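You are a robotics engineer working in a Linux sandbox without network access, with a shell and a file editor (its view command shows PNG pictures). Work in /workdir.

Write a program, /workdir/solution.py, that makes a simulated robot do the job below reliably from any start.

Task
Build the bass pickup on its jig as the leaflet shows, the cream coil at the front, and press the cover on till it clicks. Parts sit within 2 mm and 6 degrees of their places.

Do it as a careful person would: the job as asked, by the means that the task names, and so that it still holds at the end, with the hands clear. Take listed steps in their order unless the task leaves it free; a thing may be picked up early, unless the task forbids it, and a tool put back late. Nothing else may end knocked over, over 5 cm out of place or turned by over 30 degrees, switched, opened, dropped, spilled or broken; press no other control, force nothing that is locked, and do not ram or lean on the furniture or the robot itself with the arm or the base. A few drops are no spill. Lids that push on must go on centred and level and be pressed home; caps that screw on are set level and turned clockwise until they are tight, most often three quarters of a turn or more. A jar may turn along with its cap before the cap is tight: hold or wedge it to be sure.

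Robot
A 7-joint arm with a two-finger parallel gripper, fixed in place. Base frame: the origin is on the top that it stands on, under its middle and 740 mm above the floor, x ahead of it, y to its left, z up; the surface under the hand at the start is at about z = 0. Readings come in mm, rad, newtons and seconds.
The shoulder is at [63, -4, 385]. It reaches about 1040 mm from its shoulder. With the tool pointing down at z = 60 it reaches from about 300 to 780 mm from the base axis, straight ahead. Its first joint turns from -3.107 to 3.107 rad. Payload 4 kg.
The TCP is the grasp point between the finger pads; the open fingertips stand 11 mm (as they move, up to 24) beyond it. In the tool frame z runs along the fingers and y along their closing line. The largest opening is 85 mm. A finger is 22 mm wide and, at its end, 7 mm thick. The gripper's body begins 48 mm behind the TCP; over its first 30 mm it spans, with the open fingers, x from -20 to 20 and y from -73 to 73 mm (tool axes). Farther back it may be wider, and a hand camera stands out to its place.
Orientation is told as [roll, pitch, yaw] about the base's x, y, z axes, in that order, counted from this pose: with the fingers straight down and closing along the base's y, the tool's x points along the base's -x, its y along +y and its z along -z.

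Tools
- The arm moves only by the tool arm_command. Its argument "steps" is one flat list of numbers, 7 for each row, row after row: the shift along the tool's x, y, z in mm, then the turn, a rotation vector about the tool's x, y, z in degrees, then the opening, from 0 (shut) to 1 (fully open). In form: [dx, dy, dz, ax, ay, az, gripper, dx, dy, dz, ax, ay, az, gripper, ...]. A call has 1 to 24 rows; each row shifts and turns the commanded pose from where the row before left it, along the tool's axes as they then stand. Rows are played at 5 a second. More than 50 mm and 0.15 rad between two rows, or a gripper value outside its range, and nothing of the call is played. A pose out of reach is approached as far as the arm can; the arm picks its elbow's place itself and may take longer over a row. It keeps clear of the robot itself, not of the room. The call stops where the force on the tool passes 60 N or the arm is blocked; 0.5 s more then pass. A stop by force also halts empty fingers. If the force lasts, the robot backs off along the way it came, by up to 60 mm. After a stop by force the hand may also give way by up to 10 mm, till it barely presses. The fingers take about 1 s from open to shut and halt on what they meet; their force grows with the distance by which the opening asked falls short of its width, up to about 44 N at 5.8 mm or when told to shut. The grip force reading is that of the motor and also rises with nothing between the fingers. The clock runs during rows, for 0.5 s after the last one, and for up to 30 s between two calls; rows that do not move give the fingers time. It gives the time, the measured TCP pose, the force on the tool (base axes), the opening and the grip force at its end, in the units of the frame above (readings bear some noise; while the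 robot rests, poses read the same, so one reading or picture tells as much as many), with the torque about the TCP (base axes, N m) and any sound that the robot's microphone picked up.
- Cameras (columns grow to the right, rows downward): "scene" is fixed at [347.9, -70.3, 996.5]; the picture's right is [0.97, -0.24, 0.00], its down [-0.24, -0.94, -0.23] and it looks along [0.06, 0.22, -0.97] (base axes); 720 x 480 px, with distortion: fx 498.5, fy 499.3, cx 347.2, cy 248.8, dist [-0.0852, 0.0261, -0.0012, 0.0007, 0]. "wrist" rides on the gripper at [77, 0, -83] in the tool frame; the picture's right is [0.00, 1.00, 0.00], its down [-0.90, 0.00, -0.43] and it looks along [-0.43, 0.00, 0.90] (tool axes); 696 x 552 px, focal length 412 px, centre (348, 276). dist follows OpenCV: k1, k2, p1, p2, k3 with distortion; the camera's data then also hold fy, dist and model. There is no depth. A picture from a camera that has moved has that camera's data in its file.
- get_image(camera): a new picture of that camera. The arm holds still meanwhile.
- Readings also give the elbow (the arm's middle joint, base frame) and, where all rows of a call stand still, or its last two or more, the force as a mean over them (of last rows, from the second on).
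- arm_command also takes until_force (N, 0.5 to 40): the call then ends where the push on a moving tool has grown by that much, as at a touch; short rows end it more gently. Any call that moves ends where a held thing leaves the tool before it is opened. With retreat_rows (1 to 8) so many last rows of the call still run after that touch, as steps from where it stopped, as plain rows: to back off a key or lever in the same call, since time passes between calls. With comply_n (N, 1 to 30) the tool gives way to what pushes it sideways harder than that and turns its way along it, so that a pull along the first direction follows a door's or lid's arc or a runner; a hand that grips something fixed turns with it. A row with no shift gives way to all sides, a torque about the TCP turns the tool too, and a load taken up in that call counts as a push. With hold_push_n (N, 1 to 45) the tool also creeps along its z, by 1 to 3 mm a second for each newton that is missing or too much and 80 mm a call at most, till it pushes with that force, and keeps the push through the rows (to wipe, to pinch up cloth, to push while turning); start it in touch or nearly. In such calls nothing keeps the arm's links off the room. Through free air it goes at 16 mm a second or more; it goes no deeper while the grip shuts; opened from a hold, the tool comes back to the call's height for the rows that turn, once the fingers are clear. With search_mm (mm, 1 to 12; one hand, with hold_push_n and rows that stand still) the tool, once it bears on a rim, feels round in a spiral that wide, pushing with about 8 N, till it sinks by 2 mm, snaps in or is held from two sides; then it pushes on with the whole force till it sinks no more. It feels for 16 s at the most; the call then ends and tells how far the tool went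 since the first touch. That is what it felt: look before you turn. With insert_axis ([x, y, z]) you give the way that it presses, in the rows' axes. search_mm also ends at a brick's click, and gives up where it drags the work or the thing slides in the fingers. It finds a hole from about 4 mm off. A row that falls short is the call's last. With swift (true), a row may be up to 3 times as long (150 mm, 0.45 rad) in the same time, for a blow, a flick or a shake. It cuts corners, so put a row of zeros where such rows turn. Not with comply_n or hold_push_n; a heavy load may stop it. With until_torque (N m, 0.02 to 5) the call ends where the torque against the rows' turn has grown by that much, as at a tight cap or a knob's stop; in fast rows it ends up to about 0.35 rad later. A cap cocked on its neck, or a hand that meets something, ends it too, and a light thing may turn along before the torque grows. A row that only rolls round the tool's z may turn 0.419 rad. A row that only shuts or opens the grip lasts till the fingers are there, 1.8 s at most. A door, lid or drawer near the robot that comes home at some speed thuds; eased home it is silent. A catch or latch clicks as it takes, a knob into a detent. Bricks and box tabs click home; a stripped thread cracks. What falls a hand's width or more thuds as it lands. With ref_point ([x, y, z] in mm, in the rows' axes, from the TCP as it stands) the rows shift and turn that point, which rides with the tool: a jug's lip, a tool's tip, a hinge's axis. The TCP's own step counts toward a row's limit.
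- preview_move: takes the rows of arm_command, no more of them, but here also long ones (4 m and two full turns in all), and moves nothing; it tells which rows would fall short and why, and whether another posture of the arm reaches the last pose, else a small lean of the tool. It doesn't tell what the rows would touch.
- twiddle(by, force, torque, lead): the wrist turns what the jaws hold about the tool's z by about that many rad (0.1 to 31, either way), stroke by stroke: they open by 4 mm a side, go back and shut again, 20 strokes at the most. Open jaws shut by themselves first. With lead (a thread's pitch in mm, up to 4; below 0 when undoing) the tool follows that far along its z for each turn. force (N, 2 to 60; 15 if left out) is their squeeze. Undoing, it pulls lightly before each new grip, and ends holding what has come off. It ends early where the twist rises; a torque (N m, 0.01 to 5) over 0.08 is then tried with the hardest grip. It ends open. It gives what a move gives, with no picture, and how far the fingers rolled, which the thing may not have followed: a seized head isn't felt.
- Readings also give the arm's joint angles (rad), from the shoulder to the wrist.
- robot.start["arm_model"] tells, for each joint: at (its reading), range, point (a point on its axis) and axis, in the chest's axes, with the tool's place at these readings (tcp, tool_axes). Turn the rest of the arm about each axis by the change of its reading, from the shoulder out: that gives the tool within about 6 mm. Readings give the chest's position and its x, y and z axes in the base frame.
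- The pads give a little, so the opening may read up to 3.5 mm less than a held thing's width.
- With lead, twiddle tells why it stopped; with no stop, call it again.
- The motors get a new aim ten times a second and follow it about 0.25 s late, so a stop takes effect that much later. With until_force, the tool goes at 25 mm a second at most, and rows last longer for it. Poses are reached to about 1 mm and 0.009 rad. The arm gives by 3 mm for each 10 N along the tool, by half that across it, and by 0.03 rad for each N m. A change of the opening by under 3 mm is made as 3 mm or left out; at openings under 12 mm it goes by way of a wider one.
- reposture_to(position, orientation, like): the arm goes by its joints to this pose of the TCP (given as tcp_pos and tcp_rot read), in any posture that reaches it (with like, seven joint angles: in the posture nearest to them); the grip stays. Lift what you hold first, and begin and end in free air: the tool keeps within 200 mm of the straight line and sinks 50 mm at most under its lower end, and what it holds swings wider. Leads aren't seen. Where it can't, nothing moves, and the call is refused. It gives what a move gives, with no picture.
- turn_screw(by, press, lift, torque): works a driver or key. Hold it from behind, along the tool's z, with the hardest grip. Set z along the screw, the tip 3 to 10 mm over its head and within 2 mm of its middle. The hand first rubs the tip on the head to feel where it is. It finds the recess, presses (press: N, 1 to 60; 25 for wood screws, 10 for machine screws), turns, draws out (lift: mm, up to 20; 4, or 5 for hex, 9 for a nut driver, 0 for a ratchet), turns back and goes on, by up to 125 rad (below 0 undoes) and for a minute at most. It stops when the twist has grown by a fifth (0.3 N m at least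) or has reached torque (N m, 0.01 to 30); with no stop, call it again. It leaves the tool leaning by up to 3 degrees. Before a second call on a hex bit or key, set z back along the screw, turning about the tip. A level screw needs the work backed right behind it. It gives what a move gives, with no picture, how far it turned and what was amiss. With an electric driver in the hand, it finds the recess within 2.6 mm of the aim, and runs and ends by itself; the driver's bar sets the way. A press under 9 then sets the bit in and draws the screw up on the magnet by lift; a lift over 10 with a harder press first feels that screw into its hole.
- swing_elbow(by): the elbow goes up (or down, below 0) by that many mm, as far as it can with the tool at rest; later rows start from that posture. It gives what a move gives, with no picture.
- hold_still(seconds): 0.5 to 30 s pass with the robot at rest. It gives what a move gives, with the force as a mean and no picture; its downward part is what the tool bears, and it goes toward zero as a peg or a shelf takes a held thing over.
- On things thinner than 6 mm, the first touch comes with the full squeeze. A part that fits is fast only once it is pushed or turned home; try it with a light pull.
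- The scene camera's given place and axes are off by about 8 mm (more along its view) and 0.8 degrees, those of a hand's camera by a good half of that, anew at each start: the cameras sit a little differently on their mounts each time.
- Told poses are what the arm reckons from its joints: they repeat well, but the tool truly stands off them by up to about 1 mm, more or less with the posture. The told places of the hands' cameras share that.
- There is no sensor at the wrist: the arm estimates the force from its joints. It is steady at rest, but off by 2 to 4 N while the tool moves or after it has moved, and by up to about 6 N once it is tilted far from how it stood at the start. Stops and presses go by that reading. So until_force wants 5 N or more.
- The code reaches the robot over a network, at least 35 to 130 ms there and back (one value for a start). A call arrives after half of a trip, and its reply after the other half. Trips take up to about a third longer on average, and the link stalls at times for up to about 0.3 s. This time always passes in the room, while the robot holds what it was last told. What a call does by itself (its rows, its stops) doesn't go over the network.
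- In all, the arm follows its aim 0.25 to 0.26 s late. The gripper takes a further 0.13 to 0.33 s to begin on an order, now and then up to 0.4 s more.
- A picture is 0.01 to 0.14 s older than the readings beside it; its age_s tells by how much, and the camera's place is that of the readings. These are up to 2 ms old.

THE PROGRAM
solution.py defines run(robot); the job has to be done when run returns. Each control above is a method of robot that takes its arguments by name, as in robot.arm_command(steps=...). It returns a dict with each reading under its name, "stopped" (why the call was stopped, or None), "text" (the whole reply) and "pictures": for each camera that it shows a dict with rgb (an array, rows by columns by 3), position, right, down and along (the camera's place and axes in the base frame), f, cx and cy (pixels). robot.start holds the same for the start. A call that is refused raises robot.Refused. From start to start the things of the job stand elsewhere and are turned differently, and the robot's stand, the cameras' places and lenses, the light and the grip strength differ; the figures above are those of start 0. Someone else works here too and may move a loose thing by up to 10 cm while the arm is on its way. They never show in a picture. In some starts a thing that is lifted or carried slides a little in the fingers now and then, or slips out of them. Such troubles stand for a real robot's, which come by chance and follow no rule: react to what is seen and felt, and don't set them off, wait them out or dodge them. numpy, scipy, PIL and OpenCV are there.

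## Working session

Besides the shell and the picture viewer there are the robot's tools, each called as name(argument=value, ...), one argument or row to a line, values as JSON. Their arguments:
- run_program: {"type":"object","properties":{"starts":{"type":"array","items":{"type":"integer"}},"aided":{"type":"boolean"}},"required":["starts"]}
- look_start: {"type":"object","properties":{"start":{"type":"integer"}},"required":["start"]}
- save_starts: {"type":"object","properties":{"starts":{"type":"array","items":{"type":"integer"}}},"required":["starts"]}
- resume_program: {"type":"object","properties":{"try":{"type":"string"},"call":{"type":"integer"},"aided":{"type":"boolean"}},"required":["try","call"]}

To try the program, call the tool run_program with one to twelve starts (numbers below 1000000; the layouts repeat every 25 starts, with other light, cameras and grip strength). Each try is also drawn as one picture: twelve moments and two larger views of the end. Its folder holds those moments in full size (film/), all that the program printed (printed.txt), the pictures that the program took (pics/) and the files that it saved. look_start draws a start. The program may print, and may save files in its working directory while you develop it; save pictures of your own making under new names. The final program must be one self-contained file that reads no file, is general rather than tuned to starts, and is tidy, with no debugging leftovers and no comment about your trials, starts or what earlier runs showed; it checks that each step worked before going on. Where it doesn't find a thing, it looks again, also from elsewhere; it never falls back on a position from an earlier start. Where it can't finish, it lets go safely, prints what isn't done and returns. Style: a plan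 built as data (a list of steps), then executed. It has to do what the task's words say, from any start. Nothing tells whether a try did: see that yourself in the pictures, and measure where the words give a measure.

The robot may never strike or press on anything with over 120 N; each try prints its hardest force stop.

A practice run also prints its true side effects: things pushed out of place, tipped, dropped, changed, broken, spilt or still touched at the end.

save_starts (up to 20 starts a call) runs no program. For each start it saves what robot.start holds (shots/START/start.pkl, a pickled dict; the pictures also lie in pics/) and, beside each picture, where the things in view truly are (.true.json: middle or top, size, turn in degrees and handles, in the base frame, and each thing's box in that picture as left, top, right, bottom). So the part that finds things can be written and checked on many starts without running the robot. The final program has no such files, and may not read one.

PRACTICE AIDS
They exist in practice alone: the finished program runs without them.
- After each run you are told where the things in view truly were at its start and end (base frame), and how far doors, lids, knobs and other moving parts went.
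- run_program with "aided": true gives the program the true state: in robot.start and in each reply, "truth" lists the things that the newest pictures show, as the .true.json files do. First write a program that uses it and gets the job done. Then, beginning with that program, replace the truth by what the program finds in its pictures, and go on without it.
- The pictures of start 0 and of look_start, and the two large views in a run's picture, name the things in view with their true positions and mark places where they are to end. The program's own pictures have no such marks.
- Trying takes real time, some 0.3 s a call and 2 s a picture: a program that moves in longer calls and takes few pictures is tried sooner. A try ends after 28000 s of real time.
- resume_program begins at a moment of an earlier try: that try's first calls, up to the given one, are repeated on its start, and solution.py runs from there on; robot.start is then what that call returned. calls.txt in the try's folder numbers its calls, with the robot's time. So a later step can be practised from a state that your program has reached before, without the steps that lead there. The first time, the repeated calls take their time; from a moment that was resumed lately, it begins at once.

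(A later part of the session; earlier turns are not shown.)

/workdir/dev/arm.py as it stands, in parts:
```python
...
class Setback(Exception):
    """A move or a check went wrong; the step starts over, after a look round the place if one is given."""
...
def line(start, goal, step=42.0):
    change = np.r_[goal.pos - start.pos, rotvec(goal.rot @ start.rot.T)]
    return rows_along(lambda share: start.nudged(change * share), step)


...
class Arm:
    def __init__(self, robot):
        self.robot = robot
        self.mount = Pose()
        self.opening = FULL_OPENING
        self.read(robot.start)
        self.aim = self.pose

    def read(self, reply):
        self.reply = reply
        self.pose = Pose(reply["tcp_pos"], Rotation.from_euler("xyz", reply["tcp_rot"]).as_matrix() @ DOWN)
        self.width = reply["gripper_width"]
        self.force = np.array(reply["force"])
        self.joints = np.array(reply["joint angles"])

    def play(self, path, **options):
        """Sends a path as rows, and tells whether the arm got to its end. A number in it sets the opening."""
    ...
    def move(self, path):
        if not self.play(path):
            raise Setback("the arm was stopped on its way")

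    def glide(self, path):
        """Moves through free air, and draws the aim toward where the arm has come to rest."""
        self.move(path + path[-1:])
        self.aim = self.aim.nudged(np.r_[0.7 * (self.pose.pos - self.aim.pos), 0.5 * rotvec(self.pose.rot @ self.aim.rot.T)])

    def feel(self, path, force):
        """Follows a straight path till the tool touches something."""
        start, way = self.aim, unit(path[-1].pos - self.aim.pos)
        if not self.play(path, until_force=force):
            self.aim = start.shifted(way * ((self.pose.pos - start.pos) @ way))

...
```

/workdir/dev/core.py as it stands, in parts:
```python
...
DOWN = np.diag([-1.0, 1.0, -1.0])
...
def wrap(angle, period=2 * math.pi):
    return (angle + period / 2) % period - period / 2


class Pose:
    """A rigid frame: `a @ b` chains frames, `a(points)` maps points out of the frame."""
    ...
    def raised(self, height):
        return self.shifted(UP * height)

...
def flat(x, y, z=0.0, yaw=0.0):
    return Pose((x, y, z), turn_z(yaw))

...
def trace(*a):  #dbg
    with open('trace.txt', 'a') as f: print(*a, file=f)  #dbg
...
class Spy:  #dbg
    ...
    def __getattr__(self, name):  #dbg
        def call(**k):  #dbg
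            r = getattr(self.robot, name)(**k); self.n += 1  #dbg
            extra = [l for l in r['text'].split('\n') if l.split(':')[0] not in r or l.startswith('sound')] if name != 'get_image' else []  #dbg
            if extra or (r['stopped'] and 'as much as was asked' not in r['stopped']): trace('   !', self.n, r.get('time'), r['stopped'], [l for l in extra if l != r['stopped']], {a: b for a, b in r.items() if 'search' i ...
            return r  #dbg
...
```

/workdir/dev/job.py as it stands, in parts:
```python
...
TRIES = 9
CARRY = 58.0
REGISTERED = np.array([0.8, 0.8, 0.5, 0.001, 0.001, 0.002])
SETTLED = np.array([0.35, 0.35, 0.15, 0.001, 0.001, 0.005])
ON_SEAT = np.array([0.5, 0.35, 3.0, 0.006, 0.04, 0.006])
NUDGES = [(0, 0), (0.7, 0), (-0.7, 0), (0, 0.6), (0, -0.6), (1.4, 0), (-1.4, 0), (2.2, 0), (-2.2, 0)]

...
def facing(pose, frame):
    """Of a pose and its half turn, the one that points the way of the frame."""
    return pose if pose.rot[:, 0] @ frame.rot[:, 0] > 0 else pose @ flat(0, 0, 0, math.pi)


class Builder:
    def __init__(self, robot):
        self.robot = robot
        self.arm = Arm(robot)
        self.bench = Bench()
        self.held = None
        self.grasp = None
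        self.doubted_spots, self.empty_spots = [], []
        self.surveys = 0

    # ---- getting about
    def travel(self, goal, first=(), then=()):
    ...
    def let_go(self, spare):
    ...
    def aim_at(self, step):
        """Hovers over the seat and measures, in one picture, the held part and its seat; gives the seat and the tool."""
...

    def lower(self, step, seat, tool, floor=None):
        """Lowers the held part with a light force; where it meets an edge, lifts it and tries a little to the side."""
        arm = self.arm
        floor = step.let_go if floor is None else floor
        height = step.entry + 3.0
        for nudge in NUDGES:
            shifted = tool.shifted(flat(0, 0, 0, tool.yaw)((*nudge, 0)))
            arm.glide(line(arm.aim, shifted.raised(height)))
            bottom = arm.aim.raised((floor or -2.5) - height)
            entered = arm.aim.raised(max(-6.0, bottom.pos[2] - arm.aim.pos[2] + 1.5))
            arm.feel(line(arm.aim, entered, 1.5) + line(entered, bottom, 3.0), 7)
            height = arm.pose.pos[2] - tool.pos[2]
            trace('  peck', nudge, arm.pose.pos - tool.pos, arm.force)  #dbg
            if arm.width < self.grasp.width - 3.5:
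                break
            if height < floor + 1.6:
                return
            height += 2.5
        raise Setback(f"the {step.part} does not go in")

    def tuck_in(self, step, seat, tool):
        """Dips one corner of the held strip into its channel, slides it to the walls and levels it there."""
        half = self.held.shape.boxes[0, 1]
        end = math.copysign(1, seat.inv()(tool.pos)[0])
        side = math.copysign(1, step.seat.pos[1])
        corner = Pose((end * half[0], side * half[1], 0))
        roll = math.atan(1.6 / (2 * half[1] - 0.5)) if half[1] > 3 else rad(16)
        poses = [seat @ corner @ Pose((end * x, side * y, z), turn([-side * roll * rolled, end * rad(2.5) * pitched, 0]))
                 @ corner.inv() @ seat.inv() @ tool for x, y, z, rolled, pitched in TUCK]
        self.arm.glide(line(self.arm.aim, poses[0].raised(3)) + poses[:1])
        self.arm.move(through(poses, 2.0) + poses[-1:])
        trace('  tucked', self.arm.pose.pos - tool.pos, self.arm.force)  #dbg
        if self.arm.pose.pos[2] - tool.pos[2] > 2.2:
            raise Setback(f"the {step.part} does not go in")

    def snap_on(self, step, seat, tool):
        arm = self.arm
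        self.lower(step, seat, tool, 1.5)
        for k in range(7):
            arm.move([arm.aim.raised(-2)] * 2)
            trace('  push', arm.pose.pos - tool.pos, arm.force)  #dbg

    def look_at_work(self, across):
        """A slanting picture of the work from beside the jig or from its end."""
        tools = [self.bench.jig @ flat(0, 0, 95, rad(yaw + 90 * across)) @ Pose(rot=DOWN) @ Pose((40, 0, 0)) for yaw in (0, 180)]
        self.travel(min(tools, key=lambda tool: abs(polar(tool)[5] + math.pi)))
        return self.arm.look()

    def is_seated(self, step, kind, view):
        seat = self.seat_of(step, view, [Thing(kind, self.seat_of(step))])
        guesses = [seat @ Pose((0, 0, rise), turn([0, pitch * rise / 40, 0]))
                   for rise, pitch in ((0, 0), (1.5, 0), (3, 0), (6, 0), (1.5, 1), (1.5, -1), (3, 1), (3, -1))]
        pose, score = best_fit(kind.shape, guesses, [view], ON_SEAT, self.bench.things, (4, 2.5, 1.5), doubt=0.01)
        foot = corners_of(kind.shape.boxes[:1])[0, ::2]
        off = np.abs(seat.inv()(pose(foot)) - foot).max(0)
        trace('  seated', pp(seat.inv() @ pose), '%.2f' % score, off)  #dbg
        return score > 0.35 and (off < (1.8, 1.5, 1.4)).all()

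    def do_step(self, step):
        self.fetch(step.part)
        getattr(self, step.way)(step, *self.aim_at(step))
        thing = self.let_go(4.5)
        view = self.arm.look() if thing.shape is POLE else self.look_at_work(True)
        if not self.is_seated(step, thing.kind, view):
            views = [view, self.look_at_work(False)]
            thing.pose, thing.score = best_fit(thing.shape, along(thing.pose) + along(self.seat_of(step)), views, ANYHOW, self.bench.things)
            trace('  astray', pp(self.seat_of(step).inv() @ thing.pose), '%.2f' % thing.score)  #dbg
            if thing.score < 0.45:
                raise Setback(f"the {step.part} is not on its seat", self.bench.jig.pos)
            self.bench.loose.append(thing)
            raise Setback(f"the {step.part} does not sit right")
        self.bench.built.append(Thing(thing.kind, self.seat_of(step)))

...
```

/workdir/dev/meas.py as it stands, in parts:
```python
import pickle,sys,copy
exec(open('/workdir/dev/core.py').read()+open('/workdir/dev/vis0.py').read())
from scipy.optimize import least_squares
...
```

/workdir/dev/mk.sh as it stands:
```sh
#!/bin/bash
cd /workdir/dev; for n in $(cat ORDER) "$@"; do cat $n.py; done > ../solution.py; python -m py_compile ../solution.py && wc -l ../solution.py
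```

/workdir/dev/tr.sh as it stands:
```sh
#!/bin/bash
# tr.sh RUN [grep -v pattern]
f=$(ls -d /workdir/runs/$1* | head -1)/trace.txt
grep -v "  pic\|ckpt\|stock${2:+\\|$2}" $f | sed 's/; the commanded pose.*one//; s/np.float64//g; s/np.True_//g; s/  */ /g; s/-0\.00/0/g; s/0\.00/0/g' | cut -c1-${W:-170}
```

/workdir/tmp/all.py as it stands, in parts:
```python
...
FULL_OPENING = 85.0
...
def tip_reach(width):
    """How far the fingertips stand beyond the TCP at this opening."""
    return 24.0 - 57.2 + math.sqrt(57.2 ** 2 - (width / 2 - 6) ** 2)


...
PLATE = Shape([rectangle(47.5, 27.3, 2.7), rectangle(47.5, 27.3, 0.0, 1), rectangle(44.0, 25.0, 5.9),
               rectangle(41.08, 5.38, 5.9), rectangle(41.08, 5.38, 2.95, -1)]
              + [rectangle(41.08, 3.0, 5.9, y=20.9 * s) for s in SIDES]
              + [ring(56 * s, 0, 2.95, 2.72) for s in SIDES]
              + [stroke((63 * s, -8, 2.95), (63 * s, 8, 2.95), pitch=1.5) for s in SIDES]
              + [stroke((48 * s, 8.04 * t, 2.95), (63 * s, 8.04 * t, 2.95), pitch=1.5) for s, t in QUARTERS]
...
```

```bash
cd /workdir && python - <<'EOF'
import re
def sub(path, old, new, n=1):
    s=open(path).read(); assert s.count(old)>=1, (path, old); open(path,'w').write(s.replace(old,new) if n==0 else s.replace(old,new,n))
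sub('dev/arm.py','''        self.opening = FULL_OPENING
        self.read(robot.start)''','''        self.opening = FULL_OPENING
        self.clicked = False
        self.read(robot.start)''')
sub('dev/arm.py','''        self.joints = np.array(reply["joint angles"])
''','''        self.joints = np.array(reply["joint angles"])
        self.clicked |= any(sound in str(reply.get("heard")) for sound in ("snap", "click"))
''')
sub('dev/core.py','''            if extra or (r''','''            if r.get('heard'): trace('   heard', self.n, r['heard'])  #dbg
            if extra or (r''')
sub('dev/job.py','''NUDGES = [(0, 0), (0.7, 0), (-0.7, 0), (0, 0.6), (0, -0.6), (1.4, 0), (-1.4, 0), (2.2, 0), (-2.2, 0)]''',
'''NUDGES = [(0, 0), (-0.7, 0), (0.7, 0), (0, 0.6), (0, -0.6), (-1.4, 0), (1.4, 0), (-0.8, 0.7), (-0.8, -0.7), (0.8, 0.7),
          (0.8, -0.7), (-2.2, 0), (2.2, 0)]''')
s=open('dev/job.py').read()
a=s.index('    def lower(self, step'); b=s.index('    def tuck_in(')
s=s[:a]+'''    def enter(self, step, tool, slack, force):
        """Lowers the held part with a light force; where it meets an edge, lifts it and tries a little to the side."""
        arm = self.arm
        height = step.entry + 3.0
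        lucky = self.lucky_nudges.get(step.part, (0, 0))
        for nudge in [lucky] + [nudge for nudge in NUDGES if nudge != lucky]:
            shifted = tool.shifted(flat(0, 0, 0, tool.yaw)((*nudge, 0)))
            arm.glide(line(arm.aim, shifted.raised(height)))
            bottom = arm.aim.raised((step.let_go or -3.5) - height)
            entered = arm.aim.raised(max(-6.0, bottom.pos[2] - arm.aim.pos[2] + 1.5))
            arm.feel(line(arm.aim, entered, 1.5) + line(entered, bottom, 3.0), force)
            height = arm.pose.pos[2] - tool.pos[2]
            trace('  peck', nudge, arm.pose.pos - tool.pos, arm.force)  #dbg
            if arm.width < self.grasp.width - 3.5:
                break
            if height < step.let_go + slack:
                self.lucky_nudges[step.part] = nudge
                return
            height += 2.5
        raise Setback(f"the {step.part} does not go in")

    def lower(self, step, seat, tool):
        self.enter(step, tool, 1.6, 11 if self.held.shape is PLATE else 7)
        return self.let_go(4.5)

'''+s[b:]
s=s.replace('''            raise Setback(f"the {step.part} does not go in")

    def snap_on''','''            raise Setback(f"the {step.part} does not go in")
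        return self.let_go(4.5)

    def snap_on''')
a=s.index('    def snap_on('); b=s.index('    def look_at_work(')
s=s[:a]+'''    def snap_on(self, step, seat, tool):
        """Pushes the cover down till it clicks; if it slides in the grip first, the fingertips press on its rim."""
        arm = self.arm
        arm.clicked = False
        self.enter(step, tool, 2.2, 7)
        for _ in range(9):
            if not arm.clicked and arm.pose.pos[2] > tool.pos[2] - 1.5:
                arm.move([arm.aim.raised(-2)] * 2)
                trace('  push', arm.pose.pos - tool.pos, arm.force)  #dbg
        thing = self.let_go(4.5)
        if not arm.clicked or FORCE_PRESS:
            self.press_rim(Pose(seat((0, 0, 23 + tip_reach(RIM_OPENING))), flat(0, 0, 0, seat.yaw + wrap(tool.yaw - seat.yaw - math.pi) * 0).rot @ DOWN))
        return thing

'''+s[b:]
a=s.index('    def snap_on('); b=s.index('    def look_at_work(')
s=s[:a]+'''    def snap_on(self, step, seat, tool):
        """Pushes the cover down till it clicks; if it slides in the grip first, the fingertips press on its rim."""
        arm = self.arm
        arm.clicked = False
        self.enter(step, tool, 2.2, 7)
        for _ in range(9):
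            if not arm.clicked and arm.pose.pos[2] > tool.pos[2] - 1.5:
                arm.move([arm.aim.raised(-2)] * 2)
                trace('  push', arm.pose.pos - tool.pos, arm.force)  #dbg
        thing = self.let_go(4.5)
        if not arm.clicked:
            self.press_rim(facing(seat @ Pose((0, 0, COVER_HEIGHT + tip_reach(RIM_OPENING)), DOWN), tool))
        return thing

    def press_rim(self, tool):
        arm = self.arm
        self.travel(tool.raised(10), [RIM_OPENING])
        arm.feel(line(arm.aim, tool.raised(-4), 1.5), 7)
        while not arm.clicked and arm.force[2] < 42 and arm.aim.pos[2] > tool.pos[2] - 22:
            arm.move([arm.aim.raised(-2.5)] * 2)
            trace('  press', arm.pose.pos - tool.pos, arm.force)  #dbg
        arm.move([*line(arm.aim, tool.raised(40), 10.0), FULL_OPENING])

'''+s[b:]
s=s.replace('''        getattr(self, step.way)(step, *self.aim_at(step))
        thing = self.let_go(4.5)
''','''        thing = getattr(self, step.way)(step, *self.aim_at(step))
''')
s=s.replace('''        self.surveys = 0
''','''        self.lucky_nudges = {}
        self.surveys = 0
''',1)
s=s.replace('''CARRY = 58.0
''','''CARRY = 58.0
COVER_HEIGHT, RIM_OPENING = 23.0, 42.0
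''')
open('dev/job.py','w').write(s)
EOF
dev/mk.sh
```

```text
1431 ../solution.py
```

run_program(
  starts=[1,3,4,5,6,8,9,10,11,12,13,14],
  aided=true,
)

```text
start 1: the program ran to its end; ended at 395 s after 163 calls; force stops 0; side effects: none; picture: runs/019_start1/film.png
truly, at the start (base frame, mm): pickup base plate middle [741.0, -537.0, 20.0], turned -64.0 degrees; ceramic bar middle [569.0, -55.0, 14.0], turned -59.0 degrees; maple spacer middle [540.0, -73.0, 14.0], turned -59.0 degrees; cream coil middle [825.0, -323.0, 6.0], turned -18.0 degrees; maple spacer middle [598.0, -38.0, 14.0], turned -59.0 degrees; black coil middle [745.0, -252.0, 6.0], turned -64.0 degrees; pole piece middle [626.0, -144.0, 12.0], turned -81.0 degrees; pole piece middle [416.0, -265.0, 12.0], turned 110.0 degrees; pole piece middle [460.0, -284.0, 12.0], turned 24.0 degrees; pole piece middle [647.0, -179.0, 12.0], turned -70.0 degrees; pole piece middle [657.0, -224.0, 12.0], turned 115.0 degrees; pole piece middle [538.0, 35.0, 12.0], turned 72.0 degrees; pole piece middle [492.0, -115.0, 12.0], turned -65.0 degrees; pole piece middle [363.0, -131.0, 12.0], turned -11.0 degrees; pickup cover middle [749.0, -380.0, 12.0], turned -57.0 degrees; slotted block middle [569.0, -55.0, 6.0], turned -59.0 degrees
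truly, at the end (base frame, mm): pickup base plate middle [601.0, -276.0, 36.0], turned -45.0 degrees; ceramic bar middle [572.0, -54.0, 14.0], turned -59.0 degrees; maple spacer middle [542.0, -71.0, 14.0], turned -59.0 degrees; cream coil middle [825.0, -323.0, 6.0], turned -18.0 degrees; maple spacer middle [601.0, -36.0, 14.0], turned -59.0 degrees; black coil middle [745.0, -252.0, 6.0], turned -64.0 degrees; pole piece middle [626.0, -144.0, 12.0], turned -81.0 degrees; pole piece middle [416.0, -265.0, 12.0], turned 110.0 degrees; pole piece middle [460.0, -284.0, 12.0], turned 24.0 degrees; pole piece middle [647.0, -179.0, 12.0], turned -70.0 degrees; pole piece middle [657.0, -224.0, 12.0], turned 115.0 degrees; pole piece middle [538.0, 35.0, 12.0], turned 72.0 degrees; pole piece middle [492.0, -115.0, 12.0], turned -65.0 degrees; pole piece middle [363.0, -131.0, 12.0], turned -11.0 degrees; pickup cover middle [749.0, -380.0, 12.0], turned -57.0 degrees; slotted block middle [571.0, -54.0, 6.0], turned -59.0 degrees
Not done: ceramic bar into the middle channel; spacer into the front channel; spacer into the back channel; cream coil onto the front posts; black coil onto the back posts; pole piece into hole 1 of the cream coil; pole piece into hole 2 of the cream coil; pole piece into hole 3 of the cream coil; pole piece into hole 4 of the cream coil; pole piece into hole 1 of the black coil; pole piece into hole 2 of the black coil; pole piece into hole 3 of the black coil; pole piece into hole 4 of the black coil; cover on till it clicks

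start 3: the program ran to its end; ended at 440 s after 235 calls; force stops 0; side effects: none; picture: runs/019_start3/film.png
truly, at the start (base frame, mm): pickup base plate middle [152.0, -593.0, 22.0], turned 176.0 degrees; ceramic bar middle [45.0, -328.0, 5.0], turned 130.0 degrees; maple spacer middle [263.0, -151.0, 14.0], turned -90.0 degrees; cream coil middle [388.0, -510.0, 6.0], turned -110.0 degrees; maple spacer middle [331.0, -152.0, 14.0], turned -90.0 degrees; black coil middle [311.0, -381.0, 6.0], turned -84.0 degrees; pole piece middle [395.0, -362.0, 12.0], turned 149.0 degrees; pole piece middle [310.0, -261.0, 12.0], turned -8.0 degrees; pole piece middle [329.0, -307.0, 12.0], turned 154.0 degrees; pole piece middle [360.0, -235.0, 12.0], turned -133.0 degrees; pole piece middle [374.0, -323.0, 12.0], turned 30.0 degrees; pole piece middle [82.0, -207.0, 12.0], turned -117.0 degrees; pole piece middle [123.0, -298.0, 12.0], turned 86.0 degrees; pole piece middle [241.0, -505.0, 12.0], turned 157.0 degrees; pickup cover middle [300.0, -530.0, 12.0], turned -84.0 degrees; leaflet middle [546.0, -361.0, 133.0], turned -95.0 degrees
truly, at the end (base frame, mm): pickup base plate middle [231.0, -320.0, 36.0], turned 90.0 degrees; cream coil middle [219.0, -321.0, 45.0], turned -90.0 degrees; black coil middle [242.0, -321.0, 45.0], turned -90.0 degrees; pole piece middle [242.0, -311.0, 41.0], turned 123.0 degrees; pole piece middle [219.0, -292.0, 41.0], turned -16.0 degrees; pole piece middle [219.0, -311.0, 41.0], turned 145.0 degrees; pole piece middle [242.0, -292.0, 41.0], turned -158.0 degrees; pole piece middle [219.0, -349.0, 41.0], turned 14.0 degrees; pole piece middle [242.0, -349.0, 41.0], turned -90.0 degrees; pole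 piece middle [219.0, -330.0, 41.0], turned 110.0 degrees; pole piece middle [242.0, -330.0, 41.0], turned 168.0 degrees; pickup cover middle [231.0, -320.0, 41.0], turned -90.0 degrees; slotted block middle [299.0, -151.0, 6.0], turned -91.0 degrees; pole block middle [200.0, -144.0, 8.0], turned -90.0 degrees; leaflet middle [546.0, -361.0, 133.0], turned -95.0 degrees; plate block middle [170.0, -535.0, 8.0], turned -70.0 degrees
The pickup is built.

start 4: the program ran to its end; ended at 761 s after 461 calls; force stops 0; side effects: none; picture: runs/019_start4/film.png
truly, at the start (base frame, mm): pickup base plate middle [737.0, -238.0, 18.0], turned 142.0 degrees; ceramic bar middle [402.0, -340.0, 5.0], turned 7.0 degrees; maple spacer middle [545.0, -138.0, 14.0], turned -45.0 degrees; cream coil middle [857.0, -315.0, 6.0], turned -63.0 degrees; maple spacer middle [593.0, -90.0, 14.0], turned -45.0 degrees; black coil middle [767.0, -252.0, 6.0], turned -67.0 degrees; pole piece middle [441.0, -399.0, 12.0], turned 8.0 degrees; pole piece middle [513.0, -382.0, 12.0], turned 129.0 degrees; pole piece middle [591.0, -137.0, 21.0], turned 84.0 degrees; pole piece middle [655.0, -135.0, 12.0], turned -31.0 degrees; pole piece middle [658.0, -176.0, 12.0], turned 145.0 degrees; pole piece middle [515.0, -309.0, 12.0], turned -58.0 degrees; pole piece middle [526.0, -177.0, 12.0], turned -38.0 degrees; pole piece middle [579.0, -402.0, 12.0], turned -32.0 degrees; pickup cover middle [829.0, -420.0, 12.0], turned -40.0 degrees; pole block middle [491.0, -208.0, 8.0], turned -45.0 degrees
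truly, at the end (base frame, mm): pickup base plate middle [637.0, -311.0, 36.0], turned 135.0 degrees; ceramic bar middle [637.0, -311.0, 34.0], turned -45.0 degrees; maple spacer middle [622.0, -326.0, 34.0], turned -45.0 degrees; cream coil middle [628.0, -319.0, 45.0], turned -45.0 degrees; maple spacer middle [652.0, -296.0, 34.0], turned -45.0 degrees; black coil middle [645.0, -302.0, 45.0], turned -45.0 degrees; pole piece middle [441.0, -399.0, 12.0], turned 8.0 degrees; pole piece middle [649.0, -339.0, 41.0], turned 149.0 degrees; pole piece middle [647.0, -181.0, 12.0], turned 81.0 degrees; pole piece middle [638.0, -296.0, 41.0], turned -34.0 degrees; pole piece middle [635.0, -326.0, 41.0], turned 153.0 degrees; pole piece middle [622.0, -312.0, 41.0], turned -56.0 degrees; pole piece middle [625.0, -282.0, 41.0], turned -108.0 degrees; pole piece middle [608.0, -299.0, 41.0], turned -5.0 degrees; pickup cover middle [829.0, -420.0, 12.0], turned -40.0 degrees; slotted block middle [569.0, -114.0, 6.0], turned -45.0 degrees
Not done: pole piece into hole 2 of the black coil; pole piece into hole 3 of the black coil; pole piece into hole 4 of the black coil; cover on till it clicks

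start 5: the program ran to its end; ended at 544 s after 329 calls; force stops 0; side effects: none; picture: runs/019_start5/film.png
truly, at the start (base frame, mm): pickup base plate middle [118.0, -673.0, 10.0], turned 59.0 degrees; ceramic bar middle [137.0, -480.0, 5.0], turned 71.0 degrees; maple spacer middle [293.0, -239.0, 14.0], turned -90.0 degrees; cream coil middle [358.0, -590.0, 6.0], turned -109.0 degrees; maple spacer middle [361.0, -239.0, 14.0], turned -90.0 degrees; black coil middle [341.0, -362.0, 6.0], turned 73.0 degrees; pole piece middle [40.0, -411.0, 12.0], turned 6.0 degrees; pole piece middle [250.0, -317.0, 12.0], turned 175.0 degrees; pole piece middle [26.0, -314.0, 12.0], turned -37.0 degrees; pole piece middle [157.0, -370.0, 12.0], turned 119.0 degrees; pole piece middle [62.0, -551.0, 12.0], turned 171.0 degrees; pole piece middle [251.0, -533.0, 12.0], turned -177.0 degrees; pole piece middle [104.0, -288.0, 12.0], turned -159.0 degrees; pole piece middle [430.0, -255.0, 12.0], turned 180.0 degrees; pickup cover middle [283.0, -611.0, 12.0], turned -98.0 degrees; slotted block middle [327.0, -239.0, 6.0], turned -90.0 degrees
truly, at the end (base frame, mm): pickup base plate middle [230.0, -420.0, 36.0], turned 90.0 degrees; ceramic bar middle [231.0, -421.0, 34.0], turned 90.0 degrees; maple spacer middle [210.0, -421.0, 34.0], turned -90.0 degrees; cream coil middle [132.0, -464.0, 6.0], turned -81.0 degrees; maple spacer middle [251.0, -421.0, 34.0], turned -90.0 degrees; black coil middle [341.0, -362.0, 6.0], turned 73.0 degrees; pole piece middle [40.0, -411.0, 12.0], turned 6.0 degrees; pole piece middle [250.0, -317.0, 12.0], turned 175.0 degrees; pole piece middle [26.0, -314.0, 12.0], turned -37.0 degrees; pole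 piece middle [157.0, -370.0, 12.0], turned 119.0 degrees; pole piece middle [62.0, -551.0, 12.0], turned 171.0 degrees; pole piece middle [251.0, -533.0, 12.0], turned -177.0 degrees; pole piece middle [104.0, -288.0, 12.0], turned -159.0 degrees; pickup cover middle [283.0, -611.0, 12.0], turned -98.0 degrees; plate block middle [184.0, -612.0, 8.0], turned -78.0 degrees; pole block middle [200.0, -244.0, 8.0], turned -90.0 degrees
Not done: cream coil onto the front posts; black coil onto the back posts; pole piece into hole 1 of the cream coil; pole piece into hole 2 of the cream coil; pole piece into hole 3 of the cream coil; pole piece into hole 4 of the cream coil; pole piece into hole 1 of the black coil; pole piece into hole 2 of the black coil; pole piece into hole 3 of the black coil; pole piece into hole 4 of the black coil; cover on till it clicks

start 6: the program ran to its end; ended at 765 s after 419 calls; force stops 0; side effects: none; picture: runs/019_start6/film.png
truly, at the start (base frame, mm): pickup base plate middle [548.0, -458.0, 26.0], turned 176.0 degrees; ceramic bar middle [477.0, -351.0, 5.0], turned 7.0 degrees; maple spacer middle [519.0, -120.0, 14.0], turned -42.0 degrees; cream coil middle [863.0, -378.0, 6.0], turned 114.0 degrees; maple spacer middle [564.0, -69.0, 14.0], turned -42.0 degrees; black coil middle [645.0, -198.0, 6.0], turned -37.0 degrees; pole piece middle [728.0, -204.0, 12.0], turned -154.0 degrees; pole piece middle [439.0, -314.0, 12.0], turned 138.0 degrees; pole piece middle [817.0, -289.0, 12.0], turned 105.0 degrees; pole piece middle [497.0, -277.0, 12.0], turned -173.0 degrees; pole piece middle [465.0, -120.0, 12.0], turned 163.0 degrees; pole piece middle [641.0, -140.0, 12.0], turned 35.0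 degrees; pole piece middle [682.0, -357.0, 12.0], turned 111.0 degrees; pole piece middle [701.0, -256.0, 12.0], turned 31.0 degrees; pickup cover middle [746.0, -401.0, 12.0], turned -43.0 degrees; pole block middle [455.0, -173.0, 8.0], turned -45.0 degrees
truly, at the end (base frame, mm): pickup base plate middle [602.0, -276.0, 36.0], turned 135.0 degrees; maple spacer middle [587.0, -291.0, 34.0], turned -45.0 degrees; cream coil middle [593.0, -284.0, 45.0], turned 135.0 degrees; black coil middle [610.0, -268.0, 45.0], turned -45.0 degrees; pickup cover middle [746.0, -401.0, 12.0], turned -43.0 degrees; leaflet middle [848.0, -127.0, 133.0], turned -40.0 degrees; plate block middle [584.0, -462.0, 8.0], turned -12.0 degrees; slotted block middle [542.0, -95.0, 6.0], turned -42.0 degrees; pole block middle [455.0, -173.0, 8.0], turned -45.0 degrees
Not done: pole piece into hole 4 of the black coil; cover on till it clicks

start 8: the program ran to its end; ended at 533 s after 281 calls; force stops 0; side effects: none; picture: runs/019_start8/film.png
truly, at the start (base frame, mm): pickup base plate middle [683.0, -529.0, 18.0], turned 38.0 degrees; ceramic bar middle [593.0, -161.0, 5.0], turned 44.0 degrees; maple spacer middle [513.0, -88.0, 14.0], turned -57.0 degrees; cream coil middle [762.0, -272.0, 6.0], turned -70.0 degrees; maple spacer middle [570.0, -51.0, 14.0], turned -57.0 degrees; black coil middle [693.0, -208.0, 6.0], turned 78.0 degrees; pole piece middle [628.0, -174.0, 12.0], turned 3.0 degrees; pole piece middle [619.0, -411.0, 12.0], turned 159.0 degrees; pole piece middle [684.0, -132.0, 12.0], turned -118.0 degrees; pole piece middle [459.0, -310.0, 12.0], turned -61.0 degrees; pole piece middle [510.0, -407.0, 12.0], turned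 -45.0 degrees; pole piece middle [450.0, -351.0, 12.0], turned -85.0 degrees; pole piece middle [330.0, -308.0, 12.0], turned -46.0 degrees; pole piece middle [430.0, -291.0, 12.0], turned -7.0 degrees; pickup cover middle [757.0, -387.0, 12.0], turned -43.0 degrees; pole block middle [455.0, -173.0, 8.0], turned -45.0 degrees
truly, at the end (base frame, mm): pickup base plate middle [602.0, -276.0, 36.0], turned -45.0 degrees; cream coil middle [594.0, -284.0, 45.0], turned -45.0 degrees; black coil middle [610.0, -267.0, 45.0], turned 135.0 degrees; pole piece middle [573.0, -264.0, 41.0], turned 12.0 degrees; pole piece middle [587.0, -277.0, 41.0], turned 173.0 degrees; pole piece middle [590.0, -247.0, 41.0], turned -124.0 degrees; pole piece middle [600.0, -291.0, 41.0], turned -10.0 degrees; pole piece middle [613.0, -304.0, 41.0], turned -34.0 degrees; pole piece middle [603.0, -261.0, 41.0], turned -56.0 degrees; pole piece middle [630.0, -288.0, 41.0], turned -5.0 degrees; pole piece middle [617.0, -274.0, 41.0], turned 11.0 degrees; pickup cover middle [602.0, -276.0, 41.0], turned -45.0 degrees; pole block middle [455.0, -173.0, 8.0], turned -45.0 degrees; slotted block middle [542.0, -69.0, 6.0], turned -57.0 degrees; leaflet middle [851.0, -102.0, 133.0], turned -41.0 degrees; plate block middle [741.0, -485.0, 8.0], turned -65.0 degrees
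The pickup is built.

start 9: the program ran to its end; ended at 376 s after 196 calls; force stops 0; side effects: none; picture: runs/019_start9/film.png
truly, at the start (base frame, mm): pickup base plate middle [359.0, 99.0, 10.0], turned 180.0 degrees; ceramic bar middle [317.0, 51.0, 5.0], turned 7.0 degrees; maple spacer middle [134.0, 290.0, 14.0], turned 1.0 degrees; cream coil middle [450.0, 337.0, 6.0], turned -13.0 degrees; maple spacer middle [132.0, 358.0, 14.0], turned 1.0 degrees; black coil middle [365.0, 347.0, 6.0], turned -75.0 degrees; pole piece middle [284.0, 397.0, 12.0], turned 38.0 degrees; pole piece middle [152.0, 325.0, 21.0], turned 65.0 degrees; pole piece middle [302.0, 366.0, 12.0], turned -47.0 degrees; pole piece middle [438.0, 232.0, 12.0], turned 142.0 degrees; pole piece middle [466.0, 385.0, 12.0], turned -102.0 degrees; pole piece middle [138.0, 264.0, 12.0], turned -81.0 degrees; pole piece middle [460.0, 335.0, 12.0], turned -42.0 degrees; pole piece middle [215.0, 327.0, 12.0], turned -135.0 degrees; pickup cover middle [527.0, 241.0, 12.0], turned 0.0 degrees; plate block middle [495.0, 180.0, 8.0], turned 0.0 degrees
truly, at the end (base frame, mm): pickup base plate middle [320.0, 230.0, 36.0], turned -180.0 degrees; ceramic bar middle [321.0, 230.0, 34.0], turned 0.0 degrees; maple spacer middle [134.0, 291.0, 14.0], turned 1.0 degrees; cream coil middle [450.0, 337.0, 6.0], turned -13.0 degrees; maple spacer middle [321.0, 209.0, 34.0], turned 0.0 degrees; black coil middle [365.0, 347.0, 6.0], turned -75.0 degrees; pole piece middle [284.0, 397.0, 12.0], turned 38.0 degrees; pole piece middle [152.0, 327.0, 21.0], turned 65.0 degrees; pole piece middle [302.0, 366.0, 12.0], turned -47.0 degrees; pole piece middle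 [438.0, 232.0, 12.0], turned 142.0 degrees; pole piece middle [466.0, 385.0, 12.0], turned -102.0 degrees; pole piece middle [138.0, 264.0, 12.0], turned -81.0 degrees; pole piece middle [460.0, 335.0, 12.0], turned -42.0 degrees; pole piece middle [215.0, 327.0, 12.0], turned -135.0 degrees; pickup cover middle [527.0, 241.0, 12.0], turned 0.0 degrees; slotted block middle [133.0, 326.0, 6.0], turned 1.0 degrees
Not done: spacer into the back channel; cream coil onto the front posts; black coil onto the back posts; pole piece into hole 1 of the cream coil; pole piece into hole 2 of the cream coil; pole piece into hole 3 of the cream coil; pole piece into hole 4 of the cream coil; pole piece into hole 1 of the black coil; pole piece into hole 2 of the black coil; pole piece into hole 3 of the black coil; pole piece into hole 4 of the black coil; cover on till it clicks

start 10: the program ran to its end; ended at 597 s after 306 calls; force stops 0; side effects: none; picture: runs/019_start10/film.png
truly, at the start (base frame, mm): pickup base plate middle [537.0, -445.0, 10.0], turned 74.0 degrees; ceramic bar middle [553.0, -65.0, 14.0], turned -31.0 degrees; maple spacer middle [535.0, -94.0, 14.0], turned -31.0 degrees; cream coil middle [805.0, -240.0, 6.0], turned -28.0 degrees; maple spacer middle [570.0, -36.0, 14.0], turned -31.0 degrees; black coil middle [669.0, -165.0, 6.0], turned -29.0 degrees; pole piece middle [501.0, -325.0, 12.0], turned -175.0 degrees; pole piece middle [380.0, -256.0, 12.0], turned 174.0 degrees; pole piece middle [448.0, -365.0, 12.0], turned -143.0 degrees; pole piece middle [728.0, -240.0, 12.0], turned 27.0 degrees; pole piece middle [503.0, -283.0, 12.0], turned 41.0 degrees; pole piece middle [681.0, -272.0, 12.0],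 turned -41.0 degrees; pole piece middle [480.0, 21.0, 12.0], turned -8.0 degrees; pole piece middle [480.0, -352.0, 12.0], turned 27.0 degrees; pickup cover middle [767.0, -377.0, 12.0], turned -38.0 degrees; pole block middle [455.0, -173.0, 8.0], turned -45.0 degrees
truly, at the end (base frame, mm): pickup base plate middle [601.0, -276.0, 36.0], turned 135.0 degrees; cream coil middle [593.0, -285.0, 45.0], turned -45.0 degrees; black coil middle [609.0, -268.0, 45.0], turned -45.0 degrees; pole piece middle [600.0, -292.0, 41.0], turned -146.0 degrees; pole piece middle [616.0, -275.0, 41.0], turned -167.0 degrees; pole piece middle [603.0, -262.0, 41.0], turned -123.0 degrees; pole piece middle [613.0, -305.0, 41.0], turned 34.0 degrees; pole piece middle [586.0, -278.0, 41.0], turned 57.0 degrees; pole piece middle [573.0, -265.0, 41.0], turned -36.0 degrees; pole piece middle [630.0, -288.0, 41.0], turned -30.0 degrees; pole piece middle [589.0, -248.0, 41.0], turned 55.0 degrees; pickup cover middle [601.0, -276.0, 41.0], turned -45.0 degrees; plate block middle [629.0, -407.0, 8.0], turned -29.0 degrees; pole block middle [455.0, -173.0, 8.0], turned -45.0 degrees; slotted block middle [552.0, -66.0, 6.0], turned -31.0 degrees; leaflet middle [797.0, -10.0, 133.0], turned -44.0 degrees
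The pickup is built.

start 11: the program ran to its end; ended at 571 s after 296 calls; force stops 0; side effects: hb pole0 is still touched; picture: runs/019_start11/film.png
truly, at the start (base frame, mm): pickup base plate middle [621.0, -529.0, 18.0], turned -117.0 degrees; ceramic bar middle [659.0, -133.0, 5.0], turned -128.0 degrees; maple spacer middle [519.0, -115.0, 14.0], turned -45.0 degrees; cream coil middle [857.0, -285.0, 6.0], turned -59.0 degrees; maple spacer middle [567.0, -66.0, 14.0], turned -45.0 degrees; black coil middle [734.0, -189.0, 6.0], turned -166.0 degrees; pole piece middle [684.0, -70.0, 12.0], turned 110.0 degrees; pole piece middle [514.0, -397.0, 12.0], turned -31.0 degrees; pole piece middle [426.0, -359.0, 12.0], turned -108.0 degrees; pole piece middle [471.0, -115.0, 12.0], turned 126.0 degrees; pole piece middle [618.0, -31.0, 12.0], turned -73.0 degrees; pole piece middle [499.0, -337.0, 12.0], turned -21.0 degrees; pole piece middle [469.0, -272.0, 12.0], turned 145.0 degrees; pole piece middle [337.0, -215.0, 12.0], turned 9.0 degrees; pickup cover middle [753.0, -430.0, 12.0], turned -48.0 degrees; pole block middle [455.0, -173.0, 8.0], turned -45.0 degrees
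truly, at the end (base frame, mm): pickup base plate middle [600.0, -276.0, 36.0], turned -45.0 degrees; maple spacer middle [586.0, -291.0, 34.0], turned -45.0 degrees; cream coil middle [592.0, -284.0, 45.0], turned -45.0 degrees; black coil middle [608.0, -268.0, 45.0], turned 135.0 degrees; pole piece middle [674.0, -100.0, 87.0], turned 167.0 degrees; pickup cover middle [753.0, -430.0, 12.0], turned -48.0 degrees; slotted block middle [543.0, -91.0, 6.0], turned -45.0 degrees; leaflet middle [827.0, -30.0, 133.0], turned -44.0 degrees; pole block middle [455.0, -173.0, 8.0], turned -45.0 degrees; scrap tray middle [392.0, -22.0, 11.0], turned -45.0 degrees; thumb screw middle [323.0, -104.0, 20.0], turned -45.0 degrees; screw block middle [308.0, -88.0, 9.0], turned -45.0 degrees; plate block middle [676.0, -481.0, 8.0], turned -67.0 degrees; thumb screw middle [292.0, -73.0, 20.0], turned -45.0 degrees
Not done: pole piece into hole 4 of the black coil; cover on till it clicks

start 12: the program ran to its end; ended at 533 s after 272 calls; force stops 0; side effects: none; picture: runs/019_start12/film.png
truly, at the start (base frame, mm): pickup base plate middle [723.0, -547.0, 10.0], turned -156.0 degrees; ceramic bar middle [664.0, -138.0, 5.0], turned -29.0 degrees; maple spacer middle [505.0, -104.0, 14.0], turned -55.0 degrees; cream coil middle [817.0, -290.0, 6.0], turned -48.0 degrees; maple spacer middle [560.0, -65.0, 14.0], turned -55.0 degrees; black coil middle [700.0, -249.0, 6.0], turned -45.0 degrees; pole piece middle [613.0, -410.0, 12.0], turned -106.0 degrees; pole piece middle [488.0, -338.0, 12.0], turned -23.0 degrees; pole piece middle [453.0, -346.0, 12.0], turned -168.0 degrees; pole piece middle [561.0, -347.0, 12.0], turned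 41.0 degrees; pole piece middle [651.0, -197.0, 12.0], turned 142.0 degrees; pole piece middle [516.0, -390.0, 12.0], turned 168.0 degrees; pole piece middle [558.0, -397.0, 12.0], turned -100.0 degrees; pole piece middle [602.0, -164.0, 12.0], turned -12.0 degrees; pickup cover middle [737.0, -380.0, 12.0], turned -33.0 degrees; thumb screw middle [323.0, -104.0, 20.0], turned -45.0 degrees
truly, at the end (base frame, mm): pickup base plate middle [601.0, -276.0, 36.0], turned -45.0 degrees; cream coil middle [592.0, -284.0, 45.0], turned -45.0 degrees; black coil middle [609.0, -268.0, 45.0], turned -45.0 degrees; pole piece middle [602.0, -261.0, 41.0], turned -79.0 degrees; pole piece middle [589.0, -248.0, 41.0], turned -7.0 degrees; pole piece middle [629.0, -288.0, 41.0], turned -141.0 degrees; pole piece middle [572.0, -264.0, 41.0], turned 56.0 degrees; pole piece middle [586.0, -278.0, 41.0], turned 151.0 degrees; pole piece middle [616.0, -275.0, 41.0], turned -161.0 degrees; pole piece middle [613.0, -304.0, 41.0], turned -82.0 degrees; pole piece middle [599.0, -291.0, 41.0], turned -7.0 degrees; pickup cover middle [601.0, -276.0, 41.0], turned -45.0 degrees; pole block middle [455.0, -173.0, 8.0], turned -45.0 degrees; slotted block middle [532.0, -85.0, 6.0], turned -55.0 degrees; leaflet middle [866.0, -152.0, 133.0], turned -46.0 degrees; plate block middle [690.0, -454.0, 8.0], turned -26.0 degrees
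The pickup is built.

start 13: the program ran to its end; ended at 439 s after 235 calls; force stops 0; side effects: none; picture: runs/019_start13/film.png
truly, at the start (base frame, mm): pickup base plate middle [581.0, -469.0, 10.0], turned -89.0 degrees; ceramic bar middle [442.0, -294.0, 5.0], turned -29.0 degrees; maple spacer middle [508.0, -97.0, 14.0], turned -47.0 degrees; cream coil middle [756.0, -286.0, 6.0], turned -45.0 degrees; maple spacer middle [558.0, -50.0, 14.0], turned -47.0 degrees; black coil middle [599.0, -138.0, 6.0], turned -151.0 degrees; pole piece middle [377.0, -198.0, 12.0], turned 50.0 degrees; pole piece middle [454.0, -93.0, 12.0], turned 76.0 degrees; pole piece middle [377.0, -288.0, 12.0], turned 59.0 degrees; pole piece middle [459.0, -255.0, 12.0], turned -151.0 degrees; pole piece middle [687.0, -213.0, 12.0], turned -53.0 degrees; pole piece middle [658.0, -188.0, 12.0], turned -14.0 degrees; pole piece middle [528.0, -344.0, 12.0], turned 104.0 degrees; pole piece middle [710.0, -192.0, 12.0], turned 78.0 degrees; pickup cover middle [722.0, -387.0, 12.0], turned -59.0 degrees; pole block middle [455.0, -173.0, 8.0], turned -45.0 degrees
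truly, at the end (base frame, mm): pickup base plate middle [601.0, -276.0, 36.0], turned -45.0 degrees; cream coil middle [593.0, -284.0, 45.0], turned -45.0 degrees; black coil middle [609.0, -267.0, 45.0], turned 135.0 degrees; pole piece middle [630.0, -288.0, 41.0], turned 60.0 degrees; pole piece middle [616.0, -274.0, 41.0], turned 34.0 degrees; pole piece middle [603.0, -261.0, 41.0], turned 88.0 degrees; pole piece middle [589.0, -247.0, 41.0], turned 168.0 degrees; pole piece middle [600.0, -291.0, 41.0], turned -57.0 degrees; pole piece middle [586.0, -277.0, 41.0], turned -11.0 degrees; pole piece middle [573.0, -264.0, 41.0], turned 124.0 degrees; pole piece middle [613.0, -304.0, 41.0], turned 81.0 degrees; pickup cover middle [601.0, -276.0, 41.0], turned -45.0 degrees; pole block middle [455.0, -173.0, 8.0], turned -45.0 degrees; leaflet middle [779.0, -43.0, 133.0], turned -55.0 degrees; slotted block middle [533.0, -73.0, 6.0], turned -47.0 degrees; plate block middle [701.0, -477.0, 8.0], turned -41.0 degrees
The pickup is built.

start 14: the program ran to its end; ended at 502 s after 257 calls; force stops 0; side effects: none; picture: runs/019_start14/film.png
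truly, at the start (base frame, mm): pickup base plate middle [601.0, -437.0, 10.0], turned 47.0 degrees; ceramic bar middle [506.0, -393.0, 5.0], turned -117.0 degrees; maple spacer middle [567.0, -128.0, 14.0], turned -33.0 degrees; cream coil middle [876.0, -329.0, 6.0], turned 87.0 degrees; maple spacer middle [604.0, -71.0, 14.0], turned -33.0 degrees; black coil middle [717.0, -201.0, 6.0], turned -117.0 degrees; pole piece middle [461.0, -360.0, 12.0], turned 78.0 degrees; pole piece middle [417.0, -272.0, 12.0], turned -107.0 degrees; pole piece middle [497.0, -300.0, 12.0], turned 104.0 degrees; pole piece middle [349.0, -246.0, 12.0], turned 149.0 degrees; pole piece middle [775.0, -303.0, 12.0], turned -99.0 degrees; pole piece middle [627.0, -184.0, 12.0], turned -27.0 degrees; pole piece middle [670.0, -161.0, 12.0], turned -91.0 degrees; pole piece middle [559.0, -358.0, 12.0], turned -79.0 degrees; pickup cover middle [765.0, -395.0, 12.0], turned -50.0 degrees; pole block middle [491.0, -208.0, 8.0], turned -45.0 degrees
truly, at the end (base frame, mm): pickup base plate middle [637.0, -311.0, 36.0], turned 135.0 degrees; cream coil middle [629.0, -319.0, 45.0], turned 135.0 degrees; black coil middle [645.0, -303.0, 45.0], turned 135.0 degrees; pole piece middle [638.0, -296.0, 41.0], turned 101.0 degrees; pole piece middle [652.0, -309.0, 41.0], turned -80.0 degrees; pole piece middle [636.0, -326.0, 41.0], turned 146.0 degrees; pole piece middle [665.0, -323.0, 41.0], turned 167.0 degrees; pole piece middle [649.0, -339.0, 41.0], turned -97.0 degrees; pole piece middle [622.0, -313.0, 41.0], turned -36.0 degrees; pole piece middle [625.0, -283.0, 41.0], turned -103.0 degrees; pole piece middle [608.0, -299.0, 41.0], turned -53.0 degrees; pickup cover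 middle [637.0, -311.0, 41.0], turned -45.0 degrees; pole block middle [491.0, -208.0, 8.0], turned -45.0 degrees; plate block middle [725.0, -470.0, 8.0], turned -45.0 degrees; slotted block middle [585.0, -99.0, 6.0], turned -33.0 degrees; leaflet middle [877.0, -99.0, 133.0], turned -43.0 degrees
The pickup is built.
```

```bash
cd /workdir; for k in 1 9; do echo == $k; dev/tr.sh 019_start$k/ 'base \[\|seated' | sed -n '/DONE base/,$p' | head -42; done
```

```text
== 1
== 9grep: /workdir/runs/019_start1/calls.txt/trace.txt: Not a directory
grep: /workdir/runs/019_start9/calls.txt/trace.txt: Not a directory
```

```bash
cd /workdir && cat > dev/tr.sh <<'EOF'
#!/bin/bash
# tr.sh RUN [grep -v pattern]
f=/workdir/runs/$1/trace.txt; [ -f $f ] || f=$(ls -d /workdir/runs/$1* | head -1)/trace.txt
grep -v "${KEEP:-  pic\|ckpt\|stock}${2:+\\|$2}" $f | sed 's/; the commanded pose.*one//; s/np.float64//g; s/np.True_//g; s/  */ /g; s/-0\.00/0/g; s/0\.00/0/g' | cut -c1-${W:-170}
EOF
for k in 1 9; do echo == $k; dev/tr.sh 019_start$k 'base \[\|seated' | sed -n '/DONE base/,$p' | head -30; done
```

```text
== 1
DONE base plate onto the jig's pins 126.3 call 63
again bar [((0.62), '(567.28 -54.11 7.84 | 0 0.01 121.22)', )]
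SETBACK no way to grasp the bar
again bar [((0.57), '(567.72 -54.02 8.09 | 0 0.02 121.44)', )]
SETBACK no way to grasp the bar
again bar [((0.67), '(567.20 -54.24 7.69 | 0 0 121.25)', )]
SETBACK no way to grasp the bar
again bar [((0.63), '(567.33 -54.16 7.56 | 0 0.01 121.11)', )]
SETBACK no way to grasp the bar
again bar [((0.61), '(567.93 -53.86 7.87 | 0 0.01 121.58)', )]
SETBACK no way to grasp the bar
again bar [((0.6), '(567.40 -54.16 7.63 | 0 0.01 121.15)', )]
SETBACK no way to grasp the bar
again bar [((0.67), '(567.30 -54.00 7.49 | 0 0 121.31)', )]
SETBACK no way to grasp the bar
again bar [((0.64), '(569.55 -57.21 12.57 | 0 0 121.35)', )]
take bar tool (569.55 -57.21 41.06 | 0 0 121.35) held (0 0 28.49 | 180 0 180) 10 22 True
 shut (-0.89 0.72 3.93 | -0.29 -0.12 -0.05) 0.0 19.7
 miss (-0.89 0.72 3.93 | -0.29 -0.12 -0.05) 0.0
SETBACK the fingers missed the bar
again bar [((0.48), '(567.51 -53.17 14.47 | 0 -0.01 119.84)', ), ((0.41), '(575.32 -66.31 12.87 | 0 0 119.89)', )]
take bar tool (563.53 -46.23 42.96 | 0 -0.01 119.84) held (8.00 0 28.49 | 180 0 180) 10 22 True
 shut (0.25 1.03 0.65 | 0.23 -0.12 0.14) 0.0 21.4
 miss (0.25 1.03 0.65 | 0.23 -0.12 0.14) 0.0
SETBACK the fingers missed the bar
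== 9
DONE base plate onto the jig's pins 104.8 call 52
again bar [((0.67), '(317.03 51.48 -0.31 | 0 -0.02 7.37)', )]
take bar tool (317.02 51.48 28.18 | 0 0.02 -172.63) held (0 0 28.49 | 180 0 0) 10 22 True
 shut (-0.40 0.17 -0.58 | -0.12 -0.10 -0.06) 9.9 35.6
 held (-1.20 0.02 0.36 | 0 -0.14 -0.02) 0.73
 tucked [-0.6 -0.59 -0.29] [-1.7 -1.2 9.5]
DONE ceramic bar into the middle channel 133.9 call 65
again spacer [((0.83), '(134.33 290.63 8.79 | 0 0.01 1.43)', )]
take spacer tool (134.34 290.63 38.48 | 0 -0.01 -178.57) held (0 0 29.69 | 180 0 0) 4.9 12.5 True
 shut (0.64 0.08 -0.27 | 0 -0.12 -0.13) 4.9 33.0
 ! 71 147.2 stopped in row 5: the held thing left the tool [] {}
SETBACK the arm was stopped on its way
LOST spacer [133.4 290.4 76.9]
again spacer []
SETBACK the spacer is not where it was
again spacer []
take spacer tool (127.01 288.14 37.96 | 0 0 -178.81) held (8.00 0 29.69 | 180 0 0) 4.9 12.5 True
 shut (-0.16 -0.95 2.44 | 0.11 0.12 0.11) 0.0 26.3
 miss (-0.16 -0.95 2.44 | 0.11 0.12 0.11) 0.0
SETBACK the fingers missed the spacer
again spacer [((0.86), '(132.50 360.58 8.88 | 0 0 1.19)', )]
take spacer tool (132.50 360.58 38.57 | 0 0 -178.81) held (0 0 29.69 | 180 0 0) 4.9 12.5 True
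 shut (-0.10 0.12 0.23 | 0.23 0 0.11) 4.9 33.5
 held (-0.59 0.06 0.49 | -0.01 -0.25 0.03) 0.68
 tucked [ 0.06 -1.14 -0.42] [ 1.1 -7. 9.6]
DONE spacer into the front channel 229.7 call 112
again spacer [((0.59), '(134.97 294.56 6.99 | 0 0.01 1.13)', )]
SETBACK no way to grasp the spacer
SETBACK no way to grasp the flat spacer
SETBACK no way to grasp the flat spacer
```

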